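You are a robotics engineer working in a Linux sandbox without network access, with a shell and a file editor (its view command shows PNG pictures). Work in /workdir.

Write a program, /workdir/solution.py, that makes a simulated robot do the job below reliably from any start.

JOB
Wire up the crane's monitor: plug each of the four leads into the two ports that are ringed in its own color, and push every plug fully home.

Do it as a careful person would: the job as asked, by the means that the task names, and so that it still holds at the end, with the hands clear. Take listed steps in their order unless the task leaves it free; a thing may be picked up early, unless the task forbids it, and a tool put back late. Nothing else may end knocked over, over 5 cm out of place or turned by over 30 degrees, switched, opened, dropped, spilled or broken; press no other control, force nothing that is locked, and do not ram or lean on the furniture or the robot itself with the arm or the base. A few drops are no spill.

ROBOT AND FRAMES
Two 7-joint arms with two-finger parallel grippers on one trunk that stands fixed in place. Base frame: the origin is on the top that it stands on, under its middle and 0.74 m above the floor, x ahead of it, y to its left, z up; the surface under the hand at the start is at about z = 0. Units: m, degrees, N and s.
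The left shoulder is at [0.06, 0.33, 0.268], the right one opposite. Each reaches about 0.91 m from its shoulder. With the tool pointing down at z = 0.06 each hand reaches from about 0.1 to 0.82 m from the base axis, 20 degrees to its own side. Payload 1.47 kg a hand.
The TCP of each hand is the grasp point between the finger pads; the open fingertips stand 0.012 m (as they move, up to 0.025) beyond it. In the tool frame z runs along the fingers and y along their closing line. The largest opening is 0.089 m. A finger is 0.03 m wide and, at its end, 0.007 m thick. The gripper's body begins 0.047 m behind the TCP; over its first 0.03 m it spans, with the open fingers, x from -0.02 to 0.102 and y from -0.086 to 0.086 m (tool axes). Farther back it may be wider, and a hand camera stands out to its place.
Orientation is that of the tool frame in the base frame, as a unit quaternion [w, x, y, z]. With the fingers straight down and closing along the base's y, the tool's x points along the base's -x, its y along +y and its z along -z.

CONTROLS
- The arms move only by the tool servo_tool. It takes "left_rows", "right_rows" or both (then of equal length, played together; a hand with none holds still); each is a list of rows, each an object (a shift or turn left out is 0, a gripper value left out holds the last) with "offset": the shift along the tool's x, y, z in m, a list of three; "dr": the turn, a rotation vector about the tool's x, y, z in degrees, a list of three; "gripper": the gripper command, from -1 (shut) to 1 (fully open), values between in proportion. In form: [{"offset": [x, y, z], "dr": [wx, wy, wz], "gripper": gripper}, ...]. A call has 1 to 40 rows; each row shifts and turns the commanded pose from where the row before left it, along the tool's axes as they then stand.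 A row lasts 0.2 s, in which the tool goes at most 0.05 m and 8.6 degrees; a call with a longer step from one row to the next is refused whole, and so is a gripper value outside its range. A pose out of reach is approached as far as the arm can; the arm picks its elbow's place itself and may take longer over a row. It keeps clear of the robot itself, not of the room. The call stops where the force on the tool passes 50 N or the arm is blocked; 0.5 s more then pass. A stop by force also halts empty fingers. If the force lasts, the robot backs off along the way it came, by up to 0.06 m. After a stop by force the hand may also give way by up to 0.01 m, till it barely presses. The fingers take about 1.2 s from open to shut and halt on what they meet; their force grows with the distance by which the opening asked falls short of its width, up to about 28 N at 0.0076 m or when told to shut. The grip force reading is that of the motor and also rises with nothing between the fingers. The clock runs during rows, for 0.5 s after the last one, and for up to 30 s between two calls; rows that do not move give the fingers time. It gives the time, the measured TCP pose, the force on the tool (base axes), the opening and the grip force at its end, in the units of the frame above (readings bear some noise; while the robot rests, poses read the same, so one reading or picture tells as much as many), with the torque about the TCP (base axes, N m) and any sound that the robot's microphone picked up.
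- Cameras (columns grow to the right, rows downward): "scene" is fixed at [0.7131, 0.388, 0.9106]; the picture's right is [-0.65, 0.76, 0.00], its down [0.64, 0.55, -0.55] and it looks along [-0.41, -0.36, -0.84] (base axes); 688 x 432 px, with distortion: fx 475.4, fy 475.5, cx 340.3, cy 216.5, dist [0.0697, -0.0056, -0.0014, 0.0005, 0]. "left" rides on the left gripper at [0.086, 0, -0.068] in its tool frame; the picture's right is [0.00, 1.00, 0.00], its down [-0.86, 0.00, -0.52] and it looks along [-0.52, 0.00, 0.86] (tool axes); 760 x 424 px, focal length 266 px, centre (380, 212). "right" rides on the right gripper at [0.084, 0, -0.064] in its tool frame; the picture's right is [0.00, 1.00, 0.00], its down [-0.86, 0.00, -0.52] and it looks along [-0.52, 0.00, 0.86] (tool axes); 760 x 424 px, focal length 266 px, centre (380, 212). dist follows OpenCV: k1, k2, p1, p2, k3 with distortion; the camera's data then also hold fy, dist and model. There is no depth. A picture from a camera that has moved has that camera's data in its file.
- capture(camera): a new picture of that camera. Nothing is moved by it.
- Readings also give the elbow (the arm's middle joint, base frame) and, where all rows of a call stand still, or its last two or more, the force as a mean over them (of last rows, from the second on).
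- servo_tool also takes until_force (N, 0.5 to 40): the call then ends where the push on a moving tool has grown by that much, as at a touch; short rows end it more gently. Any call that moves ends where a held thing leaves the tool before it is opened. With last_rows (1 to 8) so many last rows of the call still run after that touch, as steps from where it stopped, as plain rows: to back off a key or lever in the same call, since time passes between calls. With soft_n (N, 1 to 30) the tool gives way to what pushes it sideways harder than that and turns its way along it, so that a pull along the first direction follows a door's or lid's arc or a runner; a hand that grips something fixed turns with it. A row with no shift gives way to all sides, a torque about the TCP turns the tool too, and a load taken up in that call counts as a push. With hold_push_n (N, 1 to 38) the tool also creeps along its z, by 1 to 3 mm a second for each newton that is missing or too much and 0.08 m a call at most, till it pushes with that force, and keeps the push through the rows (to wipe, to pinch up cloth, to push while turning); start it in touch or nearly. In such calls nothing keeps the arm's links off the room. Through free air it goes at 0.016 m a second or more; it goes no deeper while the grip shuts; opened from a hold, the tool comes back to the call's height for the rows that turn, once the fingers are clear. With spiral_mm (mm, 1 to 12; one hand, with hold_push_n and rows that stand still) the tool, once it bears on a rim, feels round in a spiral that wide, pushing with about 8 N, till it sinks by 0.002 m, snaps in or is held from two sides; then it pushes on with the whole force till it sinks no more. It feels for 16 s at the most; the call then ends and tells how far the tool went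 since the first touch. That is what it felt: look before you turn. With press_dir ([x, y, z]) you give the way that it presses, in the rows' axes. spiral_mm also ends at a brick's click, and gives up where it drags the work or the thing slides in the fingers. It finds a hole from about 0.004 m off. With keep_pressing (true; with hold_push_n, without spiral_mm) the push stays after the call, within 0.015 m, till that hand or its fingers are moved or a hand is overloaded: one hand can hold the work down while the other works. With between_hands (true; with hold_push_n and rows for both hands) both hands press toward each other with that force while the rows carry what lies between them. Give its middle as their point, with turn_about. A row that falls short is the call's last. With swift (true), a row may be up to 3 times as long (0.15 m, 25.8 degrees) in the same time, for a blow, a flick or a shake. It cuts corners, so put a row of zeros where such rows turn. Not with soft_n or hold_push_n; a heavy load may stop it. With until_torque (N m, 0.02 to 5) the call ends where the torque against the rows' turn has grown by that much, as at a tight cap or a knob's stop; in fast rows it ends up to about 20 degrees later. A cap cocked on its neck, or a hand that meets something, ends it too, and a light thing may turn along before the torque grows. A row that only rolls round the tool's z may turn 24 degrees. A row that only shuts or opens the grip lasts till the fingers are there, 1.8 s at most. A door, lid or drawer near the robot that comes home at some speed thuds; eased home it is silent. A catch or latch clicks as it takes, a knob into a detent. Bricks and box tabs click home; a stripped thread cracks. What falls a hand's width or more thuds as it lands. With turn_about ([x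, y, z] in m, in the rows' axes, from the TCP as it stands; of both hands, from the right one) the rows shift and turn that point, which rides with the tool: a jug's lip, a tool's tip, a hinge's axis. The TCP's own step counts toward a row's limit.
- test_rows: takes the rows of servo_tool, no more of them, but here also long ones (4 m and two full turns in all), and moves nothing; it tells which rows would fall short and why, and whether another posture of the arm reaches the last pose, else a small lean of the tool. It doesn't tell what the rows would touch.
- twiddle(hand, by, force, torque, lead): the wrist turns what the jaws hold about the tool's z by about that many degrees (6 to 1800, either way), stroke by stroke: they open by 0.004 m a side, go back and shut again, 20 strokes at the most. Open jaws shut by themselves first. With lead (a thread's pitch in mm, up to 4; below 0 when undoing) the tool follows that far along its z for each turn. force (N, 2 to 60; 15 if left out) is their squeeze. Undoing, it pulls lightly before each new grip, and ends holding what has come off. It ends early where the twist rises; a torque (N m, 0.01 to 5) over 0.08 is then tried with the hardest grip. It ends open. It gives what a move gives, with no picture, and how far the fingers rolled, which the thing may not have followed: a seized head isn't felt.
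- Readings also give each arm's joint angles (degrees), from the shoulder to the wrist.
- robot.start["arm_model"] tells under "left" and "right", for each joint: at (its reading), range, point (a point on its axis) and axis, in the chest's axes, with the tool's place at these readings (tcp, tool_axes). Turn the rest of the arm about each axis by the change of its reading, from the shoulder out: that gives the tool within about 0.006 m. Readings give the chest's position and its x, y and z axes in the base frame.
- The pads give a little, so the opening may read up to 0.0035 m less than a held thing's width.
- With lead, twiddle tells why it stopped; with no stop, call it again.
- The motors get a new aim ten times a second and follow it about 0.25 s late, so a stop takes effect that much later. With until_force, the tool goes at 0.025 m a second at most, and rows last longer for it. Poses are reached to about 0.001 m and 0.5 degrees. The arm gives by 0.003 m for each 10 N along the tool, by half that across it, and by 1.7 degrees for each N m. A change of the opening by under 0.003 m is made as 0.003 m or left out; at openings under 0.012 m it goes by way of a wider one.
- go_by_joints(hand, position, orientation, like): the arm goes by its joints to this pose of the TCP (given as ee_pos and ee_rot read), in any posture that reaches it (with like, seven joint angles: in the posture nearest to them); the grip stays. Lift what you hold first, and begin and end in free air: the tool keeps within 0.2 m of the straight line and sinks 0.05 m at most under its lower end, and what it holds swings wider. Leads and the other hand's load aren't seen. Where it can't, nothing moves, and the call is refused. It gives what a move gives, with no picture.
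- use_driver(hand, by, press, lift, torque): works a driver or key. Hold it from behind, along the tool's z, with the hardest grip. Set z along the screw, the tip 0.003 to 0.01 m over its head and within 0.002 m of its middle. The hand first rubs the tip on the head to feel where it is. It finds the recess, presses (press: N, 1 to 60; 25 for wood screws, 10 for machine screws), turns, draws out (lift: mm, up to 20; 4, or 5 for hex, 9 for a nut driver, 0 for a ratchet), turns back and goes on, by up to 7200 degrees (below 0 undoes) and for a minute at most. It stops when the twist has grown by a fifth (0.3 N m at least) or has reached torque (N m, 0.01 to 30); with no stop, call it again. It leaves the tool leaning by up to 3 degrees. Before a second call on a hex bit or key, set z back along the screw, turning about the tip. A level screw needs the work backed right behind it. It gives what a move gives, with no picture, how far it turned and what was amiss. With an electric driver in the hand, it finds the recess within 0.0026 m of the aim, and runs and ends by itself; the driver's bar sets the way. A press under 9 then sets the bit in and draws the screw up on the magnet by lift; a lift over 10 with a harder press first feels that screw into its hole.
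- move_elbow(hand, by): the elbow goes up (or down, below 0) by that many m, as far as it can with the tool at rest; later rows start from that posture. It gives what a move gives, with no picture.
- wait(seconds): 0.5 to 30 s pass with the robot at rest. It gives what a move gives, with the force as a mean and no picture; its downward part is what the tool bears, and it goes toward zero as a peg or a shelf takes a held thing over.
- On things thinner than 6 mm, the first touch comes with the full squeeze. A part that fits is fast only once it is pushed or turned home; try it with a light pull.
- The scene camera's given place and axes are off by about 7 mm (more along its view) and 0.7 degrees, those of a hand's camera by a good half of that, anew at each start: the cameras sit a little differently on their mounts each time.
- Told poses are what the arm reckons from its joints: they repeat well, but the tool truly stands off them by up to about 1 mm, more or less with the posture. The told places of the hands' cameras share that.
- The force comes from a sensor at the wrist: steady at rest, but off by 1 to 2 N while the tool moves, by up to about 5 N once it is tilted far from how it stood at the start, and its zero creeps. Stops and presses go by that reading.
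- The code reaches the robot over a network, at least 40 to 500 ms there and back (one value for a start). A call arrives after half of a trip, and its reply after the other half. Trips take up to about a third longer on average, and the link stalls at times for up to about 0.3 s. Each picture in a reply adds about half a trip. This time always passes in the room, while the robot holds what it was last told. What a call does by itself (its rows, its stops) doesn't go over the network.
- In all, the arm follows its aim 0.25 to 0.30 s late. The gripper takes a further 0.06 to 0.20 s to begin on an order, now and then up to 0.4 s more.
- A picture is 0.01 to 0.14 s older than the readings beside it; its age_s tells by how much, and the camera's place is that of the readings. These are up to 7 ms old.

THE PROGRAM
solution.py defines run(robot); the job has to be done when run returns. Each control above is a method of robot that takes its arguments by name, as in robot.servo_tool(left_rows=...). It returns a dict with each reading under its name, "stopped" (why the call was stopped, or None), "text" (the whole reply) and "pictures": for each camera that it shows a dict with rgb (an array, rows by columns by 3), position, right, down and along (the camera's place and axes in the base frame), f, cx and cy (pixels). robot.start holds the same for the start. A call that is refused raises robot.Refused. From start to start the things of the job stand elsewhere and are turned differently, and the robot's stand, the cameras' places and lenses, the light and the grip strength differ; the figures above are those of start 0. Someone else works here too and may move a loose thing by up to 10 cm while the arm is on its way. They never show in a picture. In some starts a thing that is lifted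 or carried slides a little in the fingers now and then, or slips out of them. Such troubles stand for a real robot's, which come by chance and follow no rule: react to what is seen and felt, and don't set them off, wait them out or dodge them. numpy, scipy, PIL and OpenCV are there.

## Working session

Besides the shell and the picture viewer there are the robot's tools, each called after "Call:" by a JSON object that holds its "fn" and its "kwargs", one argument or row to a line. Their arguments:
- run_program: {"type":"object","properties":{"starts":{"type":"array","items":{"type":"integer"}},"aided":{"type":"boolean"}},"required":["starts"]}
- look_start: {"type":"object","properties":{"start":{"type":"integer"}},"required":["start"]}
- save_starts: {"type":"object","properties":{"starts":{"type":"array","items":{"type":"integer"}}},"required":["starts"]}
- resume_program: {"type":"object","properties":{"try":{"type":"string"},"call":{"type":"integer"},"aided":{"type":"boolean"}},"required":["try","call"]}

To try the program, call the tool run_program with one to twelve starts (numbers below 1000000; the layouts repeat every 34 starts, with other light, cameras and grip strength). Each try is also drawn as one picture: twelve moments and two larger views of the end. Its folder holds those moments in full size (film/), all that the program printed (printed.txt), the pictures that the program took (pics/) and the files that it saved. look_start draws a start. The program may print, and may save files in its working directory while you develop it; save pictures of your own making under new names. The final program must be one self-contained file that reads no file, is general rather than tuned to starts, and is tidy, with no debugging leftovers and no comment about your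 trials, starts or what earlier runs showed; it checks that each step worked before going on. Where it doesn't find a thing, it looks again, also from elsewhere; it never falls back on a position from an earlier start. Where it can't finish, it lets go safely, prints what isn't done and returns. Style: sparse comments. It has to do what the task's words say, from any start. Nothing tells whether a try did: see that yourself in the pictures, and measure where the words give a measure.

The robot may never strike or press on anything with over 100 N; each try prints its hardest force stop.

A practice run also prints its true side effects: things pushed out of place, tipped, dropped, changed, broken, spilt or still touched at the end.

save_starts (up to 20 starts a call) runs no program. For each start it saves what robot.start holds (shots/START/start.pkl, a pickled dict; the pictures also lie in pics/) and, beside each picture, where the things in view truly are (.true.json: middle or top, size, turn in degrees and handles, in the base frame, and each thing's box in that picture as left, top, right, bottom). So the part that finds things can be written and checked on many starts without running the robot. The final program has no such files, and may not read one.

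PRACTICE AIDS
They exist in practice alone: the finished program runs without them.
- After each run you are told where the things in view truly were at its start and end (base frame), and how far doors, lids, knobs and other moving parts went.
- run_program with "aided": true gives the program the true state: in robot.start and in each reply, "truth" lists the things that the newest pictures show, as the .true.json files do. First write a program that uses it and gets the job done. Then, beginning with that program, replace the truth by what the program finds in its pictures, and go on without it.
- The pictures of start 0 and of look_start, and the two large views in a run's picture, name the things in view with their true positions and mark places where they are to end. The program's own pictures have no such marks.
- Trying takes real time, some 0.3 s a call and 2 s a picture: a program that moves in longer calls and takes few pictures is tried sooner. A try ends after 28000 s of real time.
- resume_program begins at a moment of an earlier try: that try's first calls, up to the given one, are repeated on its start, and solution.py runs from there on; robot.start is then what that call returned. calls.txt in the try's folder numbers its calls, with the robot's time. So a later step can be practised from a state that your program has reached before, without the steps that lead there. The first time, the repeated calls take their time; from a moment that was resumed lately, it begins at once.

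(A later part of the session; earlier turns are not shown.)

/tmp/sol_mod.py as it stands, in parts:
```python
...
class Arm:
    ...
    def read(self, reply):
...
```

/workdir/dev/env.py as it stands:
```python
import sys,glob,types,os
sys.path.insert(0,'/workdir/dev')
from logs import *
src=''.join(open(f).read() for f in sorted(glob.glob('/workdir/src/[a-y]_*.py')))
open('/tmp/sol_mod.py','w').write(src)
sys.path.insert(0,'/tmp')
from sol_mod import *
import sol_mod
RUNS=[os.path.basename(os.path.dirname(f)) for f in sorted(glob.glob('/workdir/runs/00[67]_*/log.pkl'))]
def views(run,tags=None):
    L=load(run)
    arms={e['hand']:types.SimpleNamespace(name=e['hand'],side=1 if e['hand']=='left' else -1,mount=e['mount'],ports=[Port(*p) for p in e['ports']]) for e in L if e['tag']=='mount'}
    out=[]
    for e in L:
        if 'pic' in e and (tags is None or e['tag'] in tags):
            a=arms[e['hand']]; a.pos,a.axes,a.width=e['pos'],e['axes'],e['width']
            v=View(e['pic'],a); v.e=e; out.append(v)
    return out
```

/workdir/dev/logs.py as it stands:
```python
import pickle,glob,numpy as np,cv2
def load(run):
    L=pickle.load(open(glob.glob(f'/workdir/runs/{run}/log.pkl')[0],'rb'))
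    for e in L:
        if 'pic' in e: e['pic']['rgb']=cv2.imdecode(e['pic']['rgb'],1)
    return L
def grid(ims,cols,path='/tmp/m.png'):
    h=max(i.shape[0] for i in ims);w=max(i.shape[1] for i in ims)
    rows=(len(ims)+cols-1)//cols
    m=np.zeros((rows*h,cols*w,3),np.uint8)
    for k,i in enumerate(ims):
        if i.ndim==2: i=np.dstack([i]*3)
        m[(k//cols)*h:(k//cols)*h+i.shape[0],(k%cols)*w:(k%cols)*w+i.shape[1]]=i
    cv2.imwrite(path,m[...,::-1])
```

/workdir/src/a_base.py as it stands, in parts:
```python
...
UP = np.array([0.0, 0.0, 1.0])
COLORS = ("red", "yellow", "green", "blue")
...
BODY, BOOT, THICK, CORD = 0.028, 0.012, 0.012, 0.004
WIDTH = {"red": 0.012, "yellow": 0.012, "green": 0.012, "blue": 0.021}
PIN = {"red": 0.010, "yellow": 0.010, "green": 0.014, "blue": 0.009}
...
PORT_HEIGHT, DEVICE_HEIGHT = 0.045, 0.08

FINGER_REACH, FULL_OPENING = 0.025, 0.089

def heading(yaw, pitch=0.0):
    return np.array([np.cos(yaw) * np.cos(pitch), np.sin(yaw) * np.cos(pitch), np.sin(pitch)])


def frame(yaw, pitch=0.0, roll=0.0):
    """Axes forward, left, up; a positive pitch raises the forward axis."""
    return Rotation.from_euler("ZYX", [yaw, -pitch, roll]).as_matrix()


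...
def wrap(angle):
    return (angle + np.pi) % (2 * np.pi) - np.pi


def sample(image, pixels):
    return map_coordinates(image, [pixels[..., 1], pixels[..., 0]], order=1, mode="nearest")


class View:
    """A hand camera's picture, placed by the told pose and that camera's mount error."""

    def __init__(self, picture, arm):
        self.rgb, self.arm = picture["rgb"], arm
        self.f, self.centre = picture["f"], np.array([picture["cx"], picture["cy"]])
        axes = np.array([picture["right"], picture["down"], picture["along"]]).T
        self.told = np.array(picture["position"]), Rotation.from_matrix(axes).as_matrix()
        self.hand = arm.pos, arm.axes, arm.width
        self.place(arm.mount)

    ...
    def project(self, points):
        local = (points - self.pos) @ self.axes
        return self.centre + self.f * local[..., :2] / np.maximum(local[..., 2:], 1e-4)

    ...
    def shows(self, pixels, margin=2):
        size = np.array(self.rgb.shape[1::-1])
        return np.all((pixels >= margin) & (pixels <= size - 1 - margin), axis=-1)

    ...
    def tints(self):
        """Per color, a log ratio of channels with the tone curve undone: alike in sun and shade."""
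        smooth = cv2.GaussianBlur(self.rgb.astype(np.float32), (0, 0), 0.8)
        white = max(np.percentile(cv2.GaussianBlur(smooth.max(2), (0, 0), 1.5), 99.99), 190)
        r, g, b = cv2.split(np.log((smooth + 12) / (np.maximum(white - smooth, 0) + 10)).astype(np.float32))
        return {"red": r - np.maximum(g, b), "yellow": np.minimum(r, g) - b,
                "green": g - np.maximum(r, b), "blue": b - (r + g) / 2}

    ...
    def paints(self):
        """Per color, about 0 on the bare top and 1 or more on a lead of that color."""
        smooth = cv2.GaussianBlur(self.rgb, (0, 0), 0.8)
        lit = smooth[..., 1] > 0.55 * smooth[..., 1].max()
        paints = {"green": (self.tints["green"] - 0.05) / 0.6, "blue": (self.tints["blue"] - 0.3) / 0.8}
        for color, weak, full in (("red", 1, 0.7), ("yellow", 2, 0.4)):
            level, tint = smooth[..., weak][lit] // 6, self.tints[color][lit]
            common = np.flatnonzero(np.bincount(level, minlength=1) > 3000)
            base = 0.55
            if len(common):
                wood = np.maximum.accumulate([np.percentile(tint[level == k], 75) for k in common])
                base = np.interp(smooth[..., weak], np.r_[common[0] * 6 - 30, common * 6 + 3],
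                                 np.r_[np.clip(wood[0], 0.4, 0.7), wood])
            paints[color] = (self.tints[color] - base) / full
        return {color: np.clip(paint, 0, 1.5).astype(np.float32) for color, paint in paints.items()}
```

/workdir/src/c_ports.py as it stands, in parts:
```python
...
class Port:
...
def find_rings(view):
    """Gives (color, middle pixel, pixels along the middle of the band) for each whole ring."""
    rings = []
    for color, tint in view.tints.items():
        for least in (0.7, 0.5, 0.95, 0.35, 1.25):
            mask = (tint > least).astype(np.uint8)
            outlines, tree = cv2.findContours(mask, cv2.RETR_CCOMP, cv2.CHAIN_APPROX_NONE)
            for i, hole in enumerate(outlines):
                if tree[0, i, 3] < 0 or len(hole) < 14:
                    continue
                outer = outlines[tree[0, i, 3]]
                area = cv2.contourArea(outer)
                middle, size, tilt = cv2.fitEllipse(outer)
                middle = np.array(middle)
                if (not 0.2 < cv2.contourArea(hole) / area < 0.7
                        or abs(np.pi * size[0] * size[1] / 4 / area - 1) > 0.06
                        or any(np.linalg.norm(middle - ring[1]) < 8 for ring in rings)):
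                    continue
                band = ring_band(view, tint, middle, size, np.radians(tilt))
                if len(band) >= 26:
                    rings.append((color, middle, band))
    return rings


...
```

View /tmp/m.png

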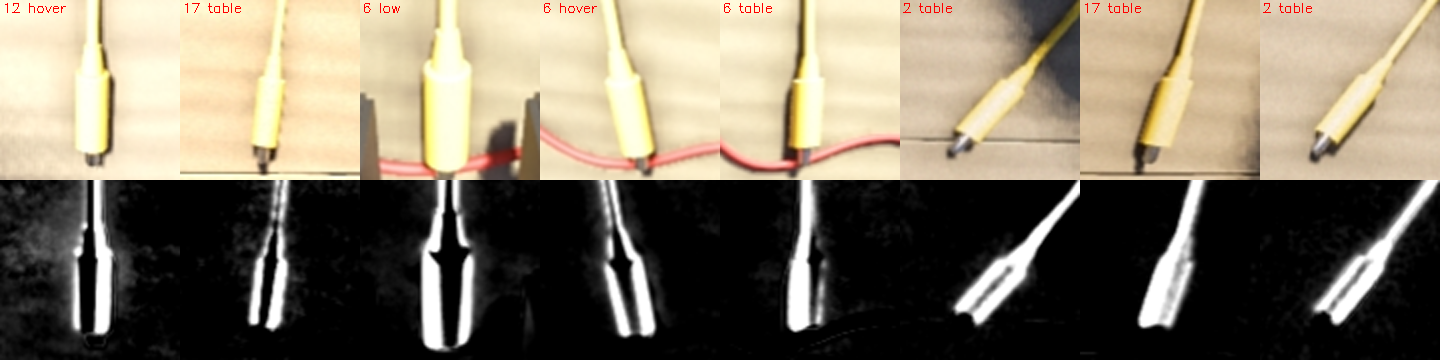

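```bash
cd /workdir; python3 - <<'EOF'
s=open('src/a_base.py').read()
s=s.replace('''        return {color: np.clip(paint, 0, 1.5).astype(np.float32) for color, paint in paints.items()}
''','''        paints["red"] = np.minimum(paints["red"], 3 * (self.tints["red"] - self.tints["yellow"]))
        return {color: np.maximum(paint, 0).astype(np.float32) for color, paint in paints.items()}

    @cached_property
    def fingers(self):
        """Mask of what the hand's own fingers hide."""
        pos, axes, opening = self.hand
        mask = np.zeros(self.rgb.shape[:2], np.uint8)
        for corners in finger_boxes(opening):
            outline = cv2.convexHull(self.project(pos + corners @ axes.T).round().astype(np.int32))
            cv2.fillConvexPoly(mask, outline, 1)
        return cv2.dilate(mask, np.ones((5, 5), np.uint8)).astype(np.float32)

    def sees(self, pixels):
        return self.shows(pixels) & (sample(self.fingers, pixels) < 0.5)
''')
s=s.replace('''

class View:''','''

def lattice(*ranges):
    return np.stack(np.meshgrid(*ranges, indexing="ij"), -1).reshape(-1, len(ranges))


def finger_reach(opening):
    """How far the fingertips stand beyond the TCP."""
    return np.sqrt(0.055 ** 2 - (opening / 2 - 0.009) ** 2) - 0.03


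def finger_boxes(opening):
    """Corners, in the tool frame, of boxes round each finger and its knuckle."""
    tip, half = finger_reach(opening), opening / 2
    boxes = []
    for side in (-1, 1):
        for near, far in (((0.015, 0.0, 0.007, 0.0), (0.015, 0.0, 0.013, 0.038)),
                          ((0.017, 0.003, 0.018, 0.038), (0.018, 0.0, 0.035, 0.075))):
            boxes.append(np.vstack([lattice([-x, x], side * (half + np.array([inner, outer])), [tip - back])
                                    for x, inner, outer, back in (near, far)]))
    return boxes


class View:''')
s=s.replace("FINGER_REACH, FULL_OPENING = 0.025, 0.089","FULL_OPENING = 0.089")
open('src/a_base.py','w').write(s)
s=open('src/c_ports.py').read()
s=s.replace('''                if len(band) >= 26:''','''                if len(band) >= 26 and color == max(COLORS, key=lambda c: sample(view.tints[c], band).mean()):''')
open('src/c_ports.py','w').write(s)
EOF
cat > src/d_plugs.py <<'EOF'


@dataclass(eq=False)
class Plug:
    """pos is the middle of the body's front face, where the pin begins."""
    color: str
    pos: np.ndarray
    yaw: float
    pitch: float = 0.0
    roll: float = 0.0
    support: float = 0.0

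    @property
    def axes(self):
        return frame(self.yaw, self.pitch, self.roll)

    def world(self, points):
        return self.pos + np.asarray(points) @ self.axes.T

    def at(self, along):
        return self.world([along, 0, 0])

    def shifted(self, by):
        """Moved along its own axes and turned about the middle of its body."""
        moved = replace(self, yaw=self.yaw + by[3], pitch=self.pitch + by[4], roll=self.roll + by[5])
        moved.pos = self.at(-BODY / 2) + self.axes @ by[:3] + moved.axes[:, 0] * BODY / 2
        return moved


def barrel(*hoops):
    angles = np.linspace(0, 2 * np.pi, 24, endpoint=False)
    return np.array([[along, radius * np.cos(a), radius * np.sin(a)] for along, radius in hoops for a in angles])


def body_points(color):
    if WIDTH[color] == THICK:
        return barrel((0, THICK / 2), (-BODY, THICK / 2))
    edge = 0.0015
    ball = np.array([d / np.linalg.norm(d) for d in lattice(*[[-1, 0, 1]] * 3) if d.any()]) * edge
    corners = lattice(*[[-1, 1]] * 3) * (np.array([BODY, WIDTH[color], THICK]) / 2 - edge)
    return (corners[:, None] + ball).reshape(-1, 3) - [BODY / 2, 0, 0]


SHAPES = {color: body_points(color) for color in COLORS}
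TAIL = barrel((-BODY, 0.0042), (-BODY - BOOT - 0.01, 0.003))


def outline(view, plug):
    """Points of the body that lie on its silhouette, with their outward normals in the picture."""
    shape = SHAPES[plug.color]
    pixels = view.project(plug.world(shape))
    hull = cv2.convexHull(pixels.astype(np.float32), returnPoints=False).ravel()
    hull = np.append(hull, hull[0])
    sides = np.diff(pixels[hull], axis=0)
    run = np.r_[0, np.cumsum(np.linalg.norm(sides, axis=1))]
    stops = (np.arange(72) + 0.5) / 72 * run[-1]
    points = np.stack([np.interp(stops, run, shape[hull, k]) for k in range(3)], -1)
    sides = sides[np.searchsorted(run, stops) - 1]
    normals = sides[:, ::-1] * [1, -1] / np.linalg.norm(sides, axis=1, keepdims=True)
    spots = view.project(plug.world(points))
    normals *= np.sign(np.sum(normals * (spots - pixels.mean(0))))
    tail = cv2.convexHull(view.project(plug.world(TAIL)).astype(np.float32))
    free = np.array([cv2.pointPolygonTest(tail, tuple(spot), True) < -0.5 for spot in spots + normals])
    free &= view.sees(spots + 1.5 * normals) & view.sees(spots - 1.5 * normals)
    return points[free], spots[free], normals[free]


def edges(view, plug, reach):
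    """Where the plug's color ends, sought up to reach (m) from its expected silhouette."""
    points, spots, normals = outline(view, plug)
    limit = np.clip(reach * view.f / np.linalg.norm(plug.pos - view.pos), 2, 25)
    steps = np.arange(-limit - 2, limit + 2.01, 0.25)
    paint = sample(view.paints[plug.color], spots[:, None] + normals[:, None] * steps[:, None])
    inner, outer = paint[:, :-16], paint[:, 16:]
    drop = (paint[:, 4:-12] - paint[:, 12:-4]) * np.clip(1.5 - 1.5 * outer / np.maximum(inner, 1), 0, 1)
    best = np.argmax(drop * np.exp(-0.5 * (steps[8:-8] / limit) ** 2), axis=1)
    found = drop[np.arange(len(best)), best] > 0.15
    return points[found], (spots + normals * steps[8:-8][best, None])[found], normals[found], len(points)


def fit_plug(start, views, slack, reaches=(0.004, 0.002, 0.001)):
    """Fits the silhouette; slack is the doubt in along, side, up (m) and yaw, pitch, roll (rad)."""
    slack = np.array(slack, float)
    x = np.zeros(6)

    def misses(x):
        plug = start.shifted(x * slack)
        return np.concatenate([np.sum((view.project(plug.world(points)) - spots) * normals, axis=1)
                               for view, (points, spots, normals, _) in zip(views, found)])

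    for reach in reaches:
        found = [edges(view, start.shifted(x * slack), reach) for view in views]
        for _ in range(4):
            miss = misses(x)
            slope = np.stack([misses(x + step) - miss for step in np.eye(6) * 0.01], -1) / 0.01
            weight = 0.3 / (1 + (miss / (reach * 700)) ** 2)
            x -= np.linalg.solve(slope.T * weight @ slope + np.eye(6), slope.T * weight @ miss + x)
    plug = start.shifted(x * slack)
    plug.support = np.sum(np.abs(misses(x)) < 1.3) / max(sum(f[3] for f in found), 8)
    return plug


def plug_pattern(color):
    """Places on the top round a plug (along, side), with the weight that its color has there."""
    half = WIDTH[color] / 2
    parts = [(lattice(np.linspace(-0.026, -0.002, 7), np.linspace(-1, 1, 5) * (half - 0.002)), 1.0),
             (lattice(np.linspace(-0.05, -0.031, 6), [0.0]), 0.3),
             (lattice([0.005, 0.008], np.linspace(-half, half, 5)), -0.5),
             (lattice(np.linspace(-0.028, 0, 6), [-half - 0.005, half + 0.005]), -0.5),
             (lattice([-0.036, -0.042], [-0.0075, 0.0075]), -0.4)]
    return np.vstack([p for p, _ in parts]), np.concatenate([np.full(len(p), w / len(p)) for p, w in parts])


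def find_plugs(view, color, middle, size, hidden):
    """The plugs of one color that lie within size (m, in x and y) of middle; hidden masks pixels."""
    xs, ys = (np.arange(m - s - 0.05, m + s + 0.05, 0.001) for m, s in zip(middle, size))
    pixels = view.project(lattice(xs, ys, [THICK / 2]))
    paint = np.minimum(sample(view.paints[color] * (1 - hidden), pixels), 1) * view.sees(pixels)
    paint = paint.reshape(len(xs), len(ys)).astype(np.float32)
    paint = cv2.morphologyEx(paint, cv2.MORPH_CLOSE, cv2.getStructuringElement(cv2.MORPH_ELLIPSE, (9, 9)))
    cells = 50 + 2 * np.argwhere(cv2.blur(paint, (9, 9))[50:-50:2, 50:-50:2] > 0.6)
    if not len(cells):
        return []
    places, weights = plug_pattern(color)
    yaws = np.radians(np.arange(-180, 180, 10))
    scores = np.stack([sample(paint.T, cells[:, None] + 1000 * (places + [BODY / 2, 0]) @ frame(yaw)[:2, :2].T)
                       @ weights for yaw in yaws], -1)
    plugs = []
    for _ in range(5):
        cell, turn = np.unravel_index(np.argmax(scores), scores.shape)
        if scores[cell, turn] < 0.6:
            break
        centre = np.array([xs[cells[cell, 0]], ys[cells[cell, 1]], THICK / 2])
        guesses = [Plug(color, centre + heading(yaws[turn]) * BODY / 2, yaws[turn])]
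        if WIDTH[color] > THICK:
            guesses.append(replace(guesses[0], pos=guesses[0].pos + UP * (WIDTH[color] - THICK) / 2, roll=np.pi / 2))
        fits = [fit_plug(guess, [view], (0.005, 0.005, 0.0003, 0.2, 0.005, 0.005)) for guess in guesses]
        best = max(fits, key=lambda fit: fit.support - 0.1 * abs(fit.roll))
        best.score = scores[cell, turn]
        if best.support > 0.45:
            plugs.append(best)
        scores[np.linalg.norm(cells - cells[cell], axis=1) < 11] = 0
    plugs.sort(key=lambda plug: -plug.support)
    return [plug for i, plug in enumerate(plugs)
            if all(np.linalg.norm(plug.at(-BODY / 2) - other.at(-BODY / 2)) > 0.0115 for other in plugs[:i])]


def device_mask(view, ports, seated=()):
    """Mask of the devices and of the plugs that sit in them."""
    ends = sorted(ports, key=lambda port: port.pos[1])
    block = np.vstack([port.pos * [1, 1, 0] + lattice([-0.002, 0.09], [side * 0.03], [0.02, DEVICE_HEIGHT])
                       @ frame(port.yaw).T for port, side in ((ends[0], -1), (ends[-1], 1))])
    mask = np.zeros(view.rgb.shape[:2], np.uint8)
    blocks = [lattice(np.linspace(block[:, 0].min(), block[:, 0].max(), 4),
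                      np.linspace(block[:, 1].min(), block[:, 1].max(), 40), [0.02, DEVICE_HEIGHT])]
    blocks += [Plug(port.color, port.pos, port.yaw).world(SHAPES[port.color] * [1.2, 1.3, 1.3]) for port in seated]
    for points in blocks:
        points = points[(points - view.pos) @ view.axes[:, 2] > 0.02]
        if len(points) > 2:
            cv2.fillConvexPoly(mask, cv2.convexHull(view.project(points).round().astype(np.int32)), 1)
    return mask
EOF
cat > dev/t_plugs.py <<'EOF'
import sys,time; sys.path.insert(0,'/workdir/dev')
from env import *
E=[];bad=[];t0=time.time();n=0
for run in RUNS:
    V=views(run,('table','hover','low'))
    ports=[p for h in('left','right') for p in [v for v in V if v.e['hand']==h][0].arm.ports]
    ports+=[Port('red',np.array([0.45,min(p.pos[1] for p in ports)+0.625,0.045]))]
    for v in V:
        hid=device_mask(v,ports); n+=1
        for c in COLORS:
            mid=[0.34,v.pos[1]] if v.e['tag']=='table' else v.hand[0][:2]
            size=[0.16,0.22] if v.e['tag']=='table' else [0.04,0.04]
            P=find_plugs(v,c,mid,size,hid)
            T=[t for t in v.e['truth'] if t['name']==c+' plug']
            used=set()
            for t in T:
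                yaw=np.radians(t['yaw']+90); front=np.array(t['centre'])+heading(yaw)*(0.04-PIN[c])/2
                m=[p for p in P if np.linalg.norm(p.pos-front)<0.008 and abs(wrap(p.yaw-yaw))<0.3]
                T0=Plug(c,front,yaw)
                vis=v.sees(v.project(T0.world(SHAPES[c]))).all() and v.sees(v.project(T0.at(-0.05))) and np.all(abs(T0.at(-0.014)[:2]-mid)<np.array(size)-0.005)
                if m:
                    used.add(id(m[0])); p=m[0]
                    if vis: E.append((c,v.e['tag'],*((p.pos-front)@frame(yaw)*1000)[:2],np.degrees(wrap(p.yaw-yaw)),p.support,p.score,p.roll))
                elif vis: bad.append(('miss',run,v,T0))
            for p in P:
                if id(p) not in used: bad.append(('false',run,v,p))
print('time/view',(time.time()-t0)/n)
for c in COLORS:
    for tag in('table','hover','low'):
        a=np.array([e[2:] for e in E if e[0]==c and e[1]==tag])
        print(c,tag,len(a),'mean',a[:,:3].mean(0).round(1),'sd',a[:,:3].std(0).round(1),'max',abs(a[:,:3]).max(0).round(1),'sup',a[:,3].min().round(2),np.median(a[:,3]).round(2),'score',a[:,4].min().round(2),'rolled',(abs(a[:,5])>1).sum())
ims=[]
for kind,run,v,p in bad[:32]:
    im=v.rgb.copy(); c=v.project(p.at(-0.014))
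    a=cv2.resize(cv2.getRectSubPix(im,(90,90),(float(c[0]),float(c[1]))),None,fx=2,fy=2,interpolation=cv2.INTER_CUBIC)
    for s in outline(v,p)[1]: cv2.circle(a,tuple(((s-c+45)*2).astype(int)),0,(255,0,255),-1)
    cv2.putText(a,f"{kind} {run[9:]} {v.e['tag']} {p.color[0]} {p.support:.2f} {getattr(p,'score',0):.2f}",(2,12),0,0.36,(0,0,255)); ims.append(a)
print(len(bad))
if ims: grid(ims,8)
EOF
python3 dev/t_plugs.py
```

```text
Traceback (most recent call last):
  File "/workdir/dev/t_plugs.py", line 20, in <module>
    vis=v.sees(v.project(T0.world(SHAPES[c]))).all() and v.sees(v.project(T0.at(-0.05))) and np.all(abs(T0.at(-0.014)[:2]-mid)<np.array(size)-0.005)
                                                         ~~~~~~^^^^^^^^^^^^^^^^^^^^^^^^^
  File "/tmp/sol_mod.py", line 136, in sees
    return self.shows(pixels) & (sample(self.fingers, pixels) < 0.5)
                                 ~~~~~~^^^^^^^^^^^^^^^^^^^^^^
  File "/tmp/sol_mod.py", line 43, in sample
    return map_coordinates(image, [pixels[..., 1], pixels[..., 0]], order=1, mode="nearest")
RuntimeError: input and output rank must be > 0
```

View /tmp/m.png

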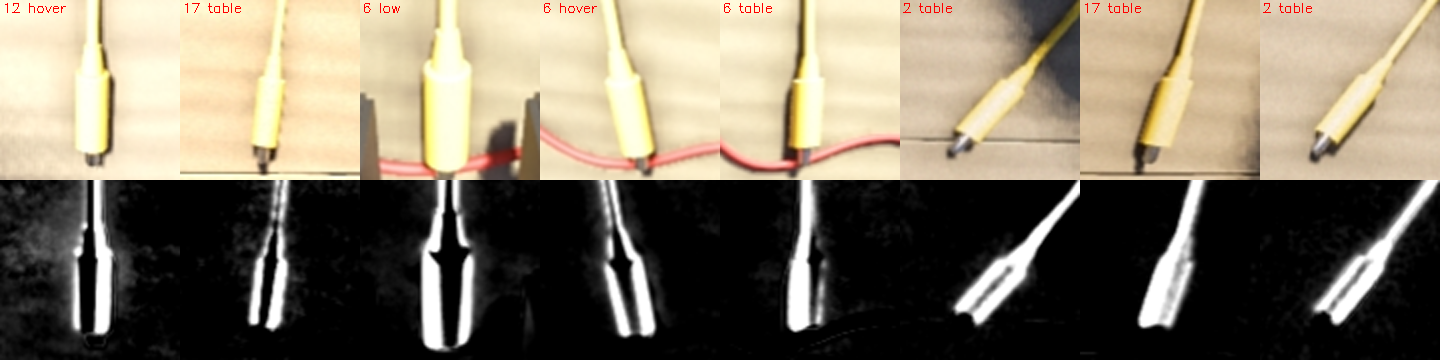

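```bash
cd /workdir && ls . src dev runs && cat src/a_base.py src/b_arm.py
```

```text
.:
dev
pics
runs
shots
solution.py
src
start0

dev:
ba1.py
collect.py
env.py
geo.py
lib0.py
logs.py
mont.py
t_plugs.py

runs:
002_start0
003_start0
004_start0
005_start0
006_start0
006_start1
006_start15
006_start3
007_start12
007_start13
007_start17
007_start19
007_start2
007_start6

src:
a_base.py
b_arm.py
c_ports.py
d_plugs.py
"""Plugs each of the four leads into the two ports that are ringed in its color."""
from dataclasses import dataclass, field, replace
from functools import cached_property

import cv2
import numpy as np
from scipy.ndimage import map_coordinates
from scipy.optimize import least_squares
from scipy.spatial.transform import Rotation

UP = np.array([0.0, 0.0, 1.0])
COLORS = ("red", "yellow", "green", "blue")

# Sizes of the parts, in m.
BODY, BOOT, THICK, CORD = 0.028, 0.012, 0.012, 0.004
WIDTH = {"red": 0.012, "yellow": 0.012, "green": 0.012, "blue": 0.021}
PIN = {"red": 0.010, "yellow": 0.010, "green": 0.014, "blue": 0.009}
RING, RING_STRETCH = 0.00975, {"red": 0.0, "yellow": 0.0, "green": 0.0, "blue": 0.004}
PORT_HEIGHT, DEVICE_HEIGHT = 0.045, 0.08

FULL_OPENING = 0.089


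def heading(yaw, pitch=0.0):
    return np.array([np.cos(yaw) * np.cos(pitch), np.sin(yaw) * np.cos(pitch), np.sin(pitch)])


def frame(yaw, pitch=0.0, roll=0.0):
    """Axes forward, left, up; a positive pitch raises the forward axis."""
    return Rotation.from_euler("ZYX", [yaw, -pitch, roll]).as_matrix()


def hand_axes(yaw, pitch=0.0, roll=0.0):
    """Tool axes with the fingers down and the camera behind them, looking along yaw."""
    return frame(yaw, pitch, roll) * [-1, 1, -1]


def wrap(angle):
    return (angle + np.pi) % (2 * np.pi) - np.pi


def sample(image, pixels):
    return map_coordinates(image, [pixels[..., 1], pixels[..., 0]], order=1, mode="nearest")


def lattice(*ranges):
    return np.stack(np.meshgrid(*ranges, indexing="ij"), -1).reshape(-1, len(ranges))


def finger_reach(opening):
    """How far the fingertips stand beyond the TCP."""
    return np.sqrt(0.055 ** 2 - (opening / 2 - 0.009) ** 2) - 0.03


def finger_boxes(opening):
    """Corners, in the tool frame, of boxes round each finger and its knuckle."""
    tip, half = finger_reach(opening), opening / 2
    boxes = []
    for side in (-1, 1):
        for near, far in (((0.015, 0.0, 0.007, 0.0), (0.015, 0.0, 0.013, 0.038)),
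                          ((0.017, 0.003, 0.018, 0.038), (0.018, 0.0, 0.035, 0.075))):
            boxes.append(np.vstack([lattice([-x, x], side * (half + np.array([inner, outer])), [tip - back])
                                    for x, inner, outer, back in (near, far)]))
    return boxes


class View:
    """A hand camera's picture, placed by the told pose and that camera's mount error."""

    def __init__(self, picture, arm):
        self.rgb, self.arm = picture["rgb"], arm
        self.f, self.centre = picture["f"], np.array([picture["cx"], picture["cy"]])
        axes = np.array([picture["right"], picture["down"], picture["along"]]).T
        self.told = np.array(picture["position"]), Rotation.from_matrix(axes).as_matrix()
        self.hand = arm.pos, arm.axes, arm.width
        self.place(arm.mount)

    def place(self, mount):
        self.pos = self.told[0] + self.told[1] @ mount[:3]
        self.axes = self.told[1] @ Rotation.from_rotvec(mount[3:]).as_matrix()

    def project(self, points):
        local = (points - self.pos) @ self.axes
        return self.centre + self.f * local[..., :2] / np.maximum(local[..., 2:], 1e-4)

    def rays(self, pixels):
        flat = (pixels - self.centre) / self.f
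        return np.concatenate([flat, np.ones_like(flat[..., :1])], -1) @ self.axes.T

    def on_plane(self, pixels, point, normal):
        rays = self.rays(np.asarray(pixels, float))
        return self.pos + rays * ((point - self.pos) @ normal / (rays @ normal))[..., None]

    def shows(self, pixels, margin=2):
        size = np.array(self.rgb.shape[1::-1])
        return np.all((pixels >= margin) & (pixels <= size - 1 - margin), axis=-1)

    @cached_property
    def tints(self):
        """Per color, a log ratio of channels with the tone curve undone: alike in sun and shade."""
        smooth = cv2.GaussianBlur(self.rgb.astype(np.float32), (0, 0), 0.8)
        white = max(np.percentile(cv2.GaussianBlur(smooth.max(2), (0, 0), 1.5), 99.99), 190)
        r, g, b = cv2.split(np.log((smooth + 12) / (np.maximum(white - smooth, 0) + 10)).astype(np.float32))
        return {"red": r - np.maximum(g, b), "yellow": np.minimum(r, g) - b,
                "green": g - np.maximum(r, b), "blue": b - (r + g) / 2}

    @cached_property
    def paints(self):
        """Per color, about 0 on the bare top and 1 or more on a lead of that color."""
        smooth = cv2.GaussianBlur(self.rgb, (0, 0), 0.8)
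        lit = smooth[..., 1] > 0.55 * smooth[..., 1].max()
        paints = {"green": (self.tints["green"] - 0.05) / 0.6, "blue": (self.tints["blue"] - 0.3) / 0.8}
        for color, weak, full in (("red", 1, 0.7), ("yellow", 2, 0.4)):
            level, tint = smooth[..., weak][lit] // 6, self.tints[color][lit]
            common = np.flatnonzero(np.bincount(level, minlength=1) > 3000)
            base = 0.55
            if len(common):
                wood = np.maximum.accumulate([np.percentile(tint[level == k], 75) for k in common])
                base = np.interp(smooth[..., weak], np.r_[common[0] * 6 - 30, common * 6 + 3],
                                 np.r_[np.clip(wood[0], 0.4, 0.7), wood])
            paints[color] = (self.tints[color] - base) / full
        paints["red"] = np.minimum(paints["red"], 3 * (self.tints["red"] - self.tints["yellow"]))
        return {color: np.maximum(paint, 0).astype(np.float32) for color, paint in paints.items()}

    @cached_property
    def fingers(self):
        """Mask of what the hand's own fingers hide."""
        pos, axes, opening = self.hand
        mask = np.zeros(self.rgb.shape[:2], np.uint8)
        for corners in finger_boxes(opening):
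            outline = cv2.convexHull(self.project(pos + corners @ axes.T).round().astype(np.int32))
            cv2.fillConvexPoly(mask, outline, 1)
        return cv2.dilate(mask, np.ones((5, 5), np.uint8)).astype(np.float32)

    def sees(self, pixels):
        return self.shows(pixels) & (sample(self.fingers, pixels) < 0.5)


class Arm:
    def __init__(self, robot, name):
        self.robot, self.name = robot, name
        self.side = 1 if name == "left" else -1
        self.mount = np.zeros(6)
        self.ports = []
        self.read(robot.start)
        self.aim = self.pos, self.axes

    def read(self, reply):
        w, x, y, z = reply[self.name + "_ee_rot"]
        self.pos = np.array(reply[self.name + "_ee_pos"])
        self.axes = Rotation.from_quat([x, y, z, w]).as_matrix()
        self.force = np.array(reply[self.name + "_contact_force"])
        self.width = reply[self.name + "_gripper_width"]
        self.joints = reply[self.name + "_joint angles"]
        self.stopped, self.text = reply["stopped"], reply["text"]

    def rows(self, pos, axes, step):
        start, now = self.aim
        turn = Rotation.from_matrix(now.T @ axes).as_rotvec()
        count = int(np.ceil(max(np.linalg.norm(pos - start) / step, np.linalg.norm(turn) / 0.13, 1)))
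        count = min(count, 38)
        rows = []
        for _ in range(count):
            rows.append({"offset": (now.T @ (pos - start) / count).tolist(),
                         "dr": np.degrees(turn / count).tolist()})
            now = now @ Rotation.from_rotvec(turn / count).as_matrix()
        return rows

    def play(self, rows, **options):
        self.read(self.robot.servo_tool(**{self.name + "_rows": rows}, **options))

    def move(self, pos, axes=None, step=0.04, opening=None, **options):
        """Goes straight to a pose and tells whether it got there."""
        pos = np.array(pos, float)
        axes = self.aim[1] if axes is None else axes
        rows = self.rows(pos, axes, step) + [{}]
        if opening is not None:
            rows[0]["gripper"] = 2 * opening / FULL_OPENING - 1
        self.play(rows, **options)
        turned = Rotation.from_matrix(self.axes.T @ axes).magnitude()
        there = not self.stopped and np.linalg.norm(self.pos - pos) < 0.004 and turned < 0.04
        self.aim = (pos, axes) if there else (self.pos, axes if turned < 0.02 else self.axes)
        return there

    def grip(self, opening):
        self.play([{"gripper": 2 * opening / FULL_OPENING - 1}])

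    def look(self):
        return View(self.robot.capture(camera=self.name)["pictures"][self.name], self)
```

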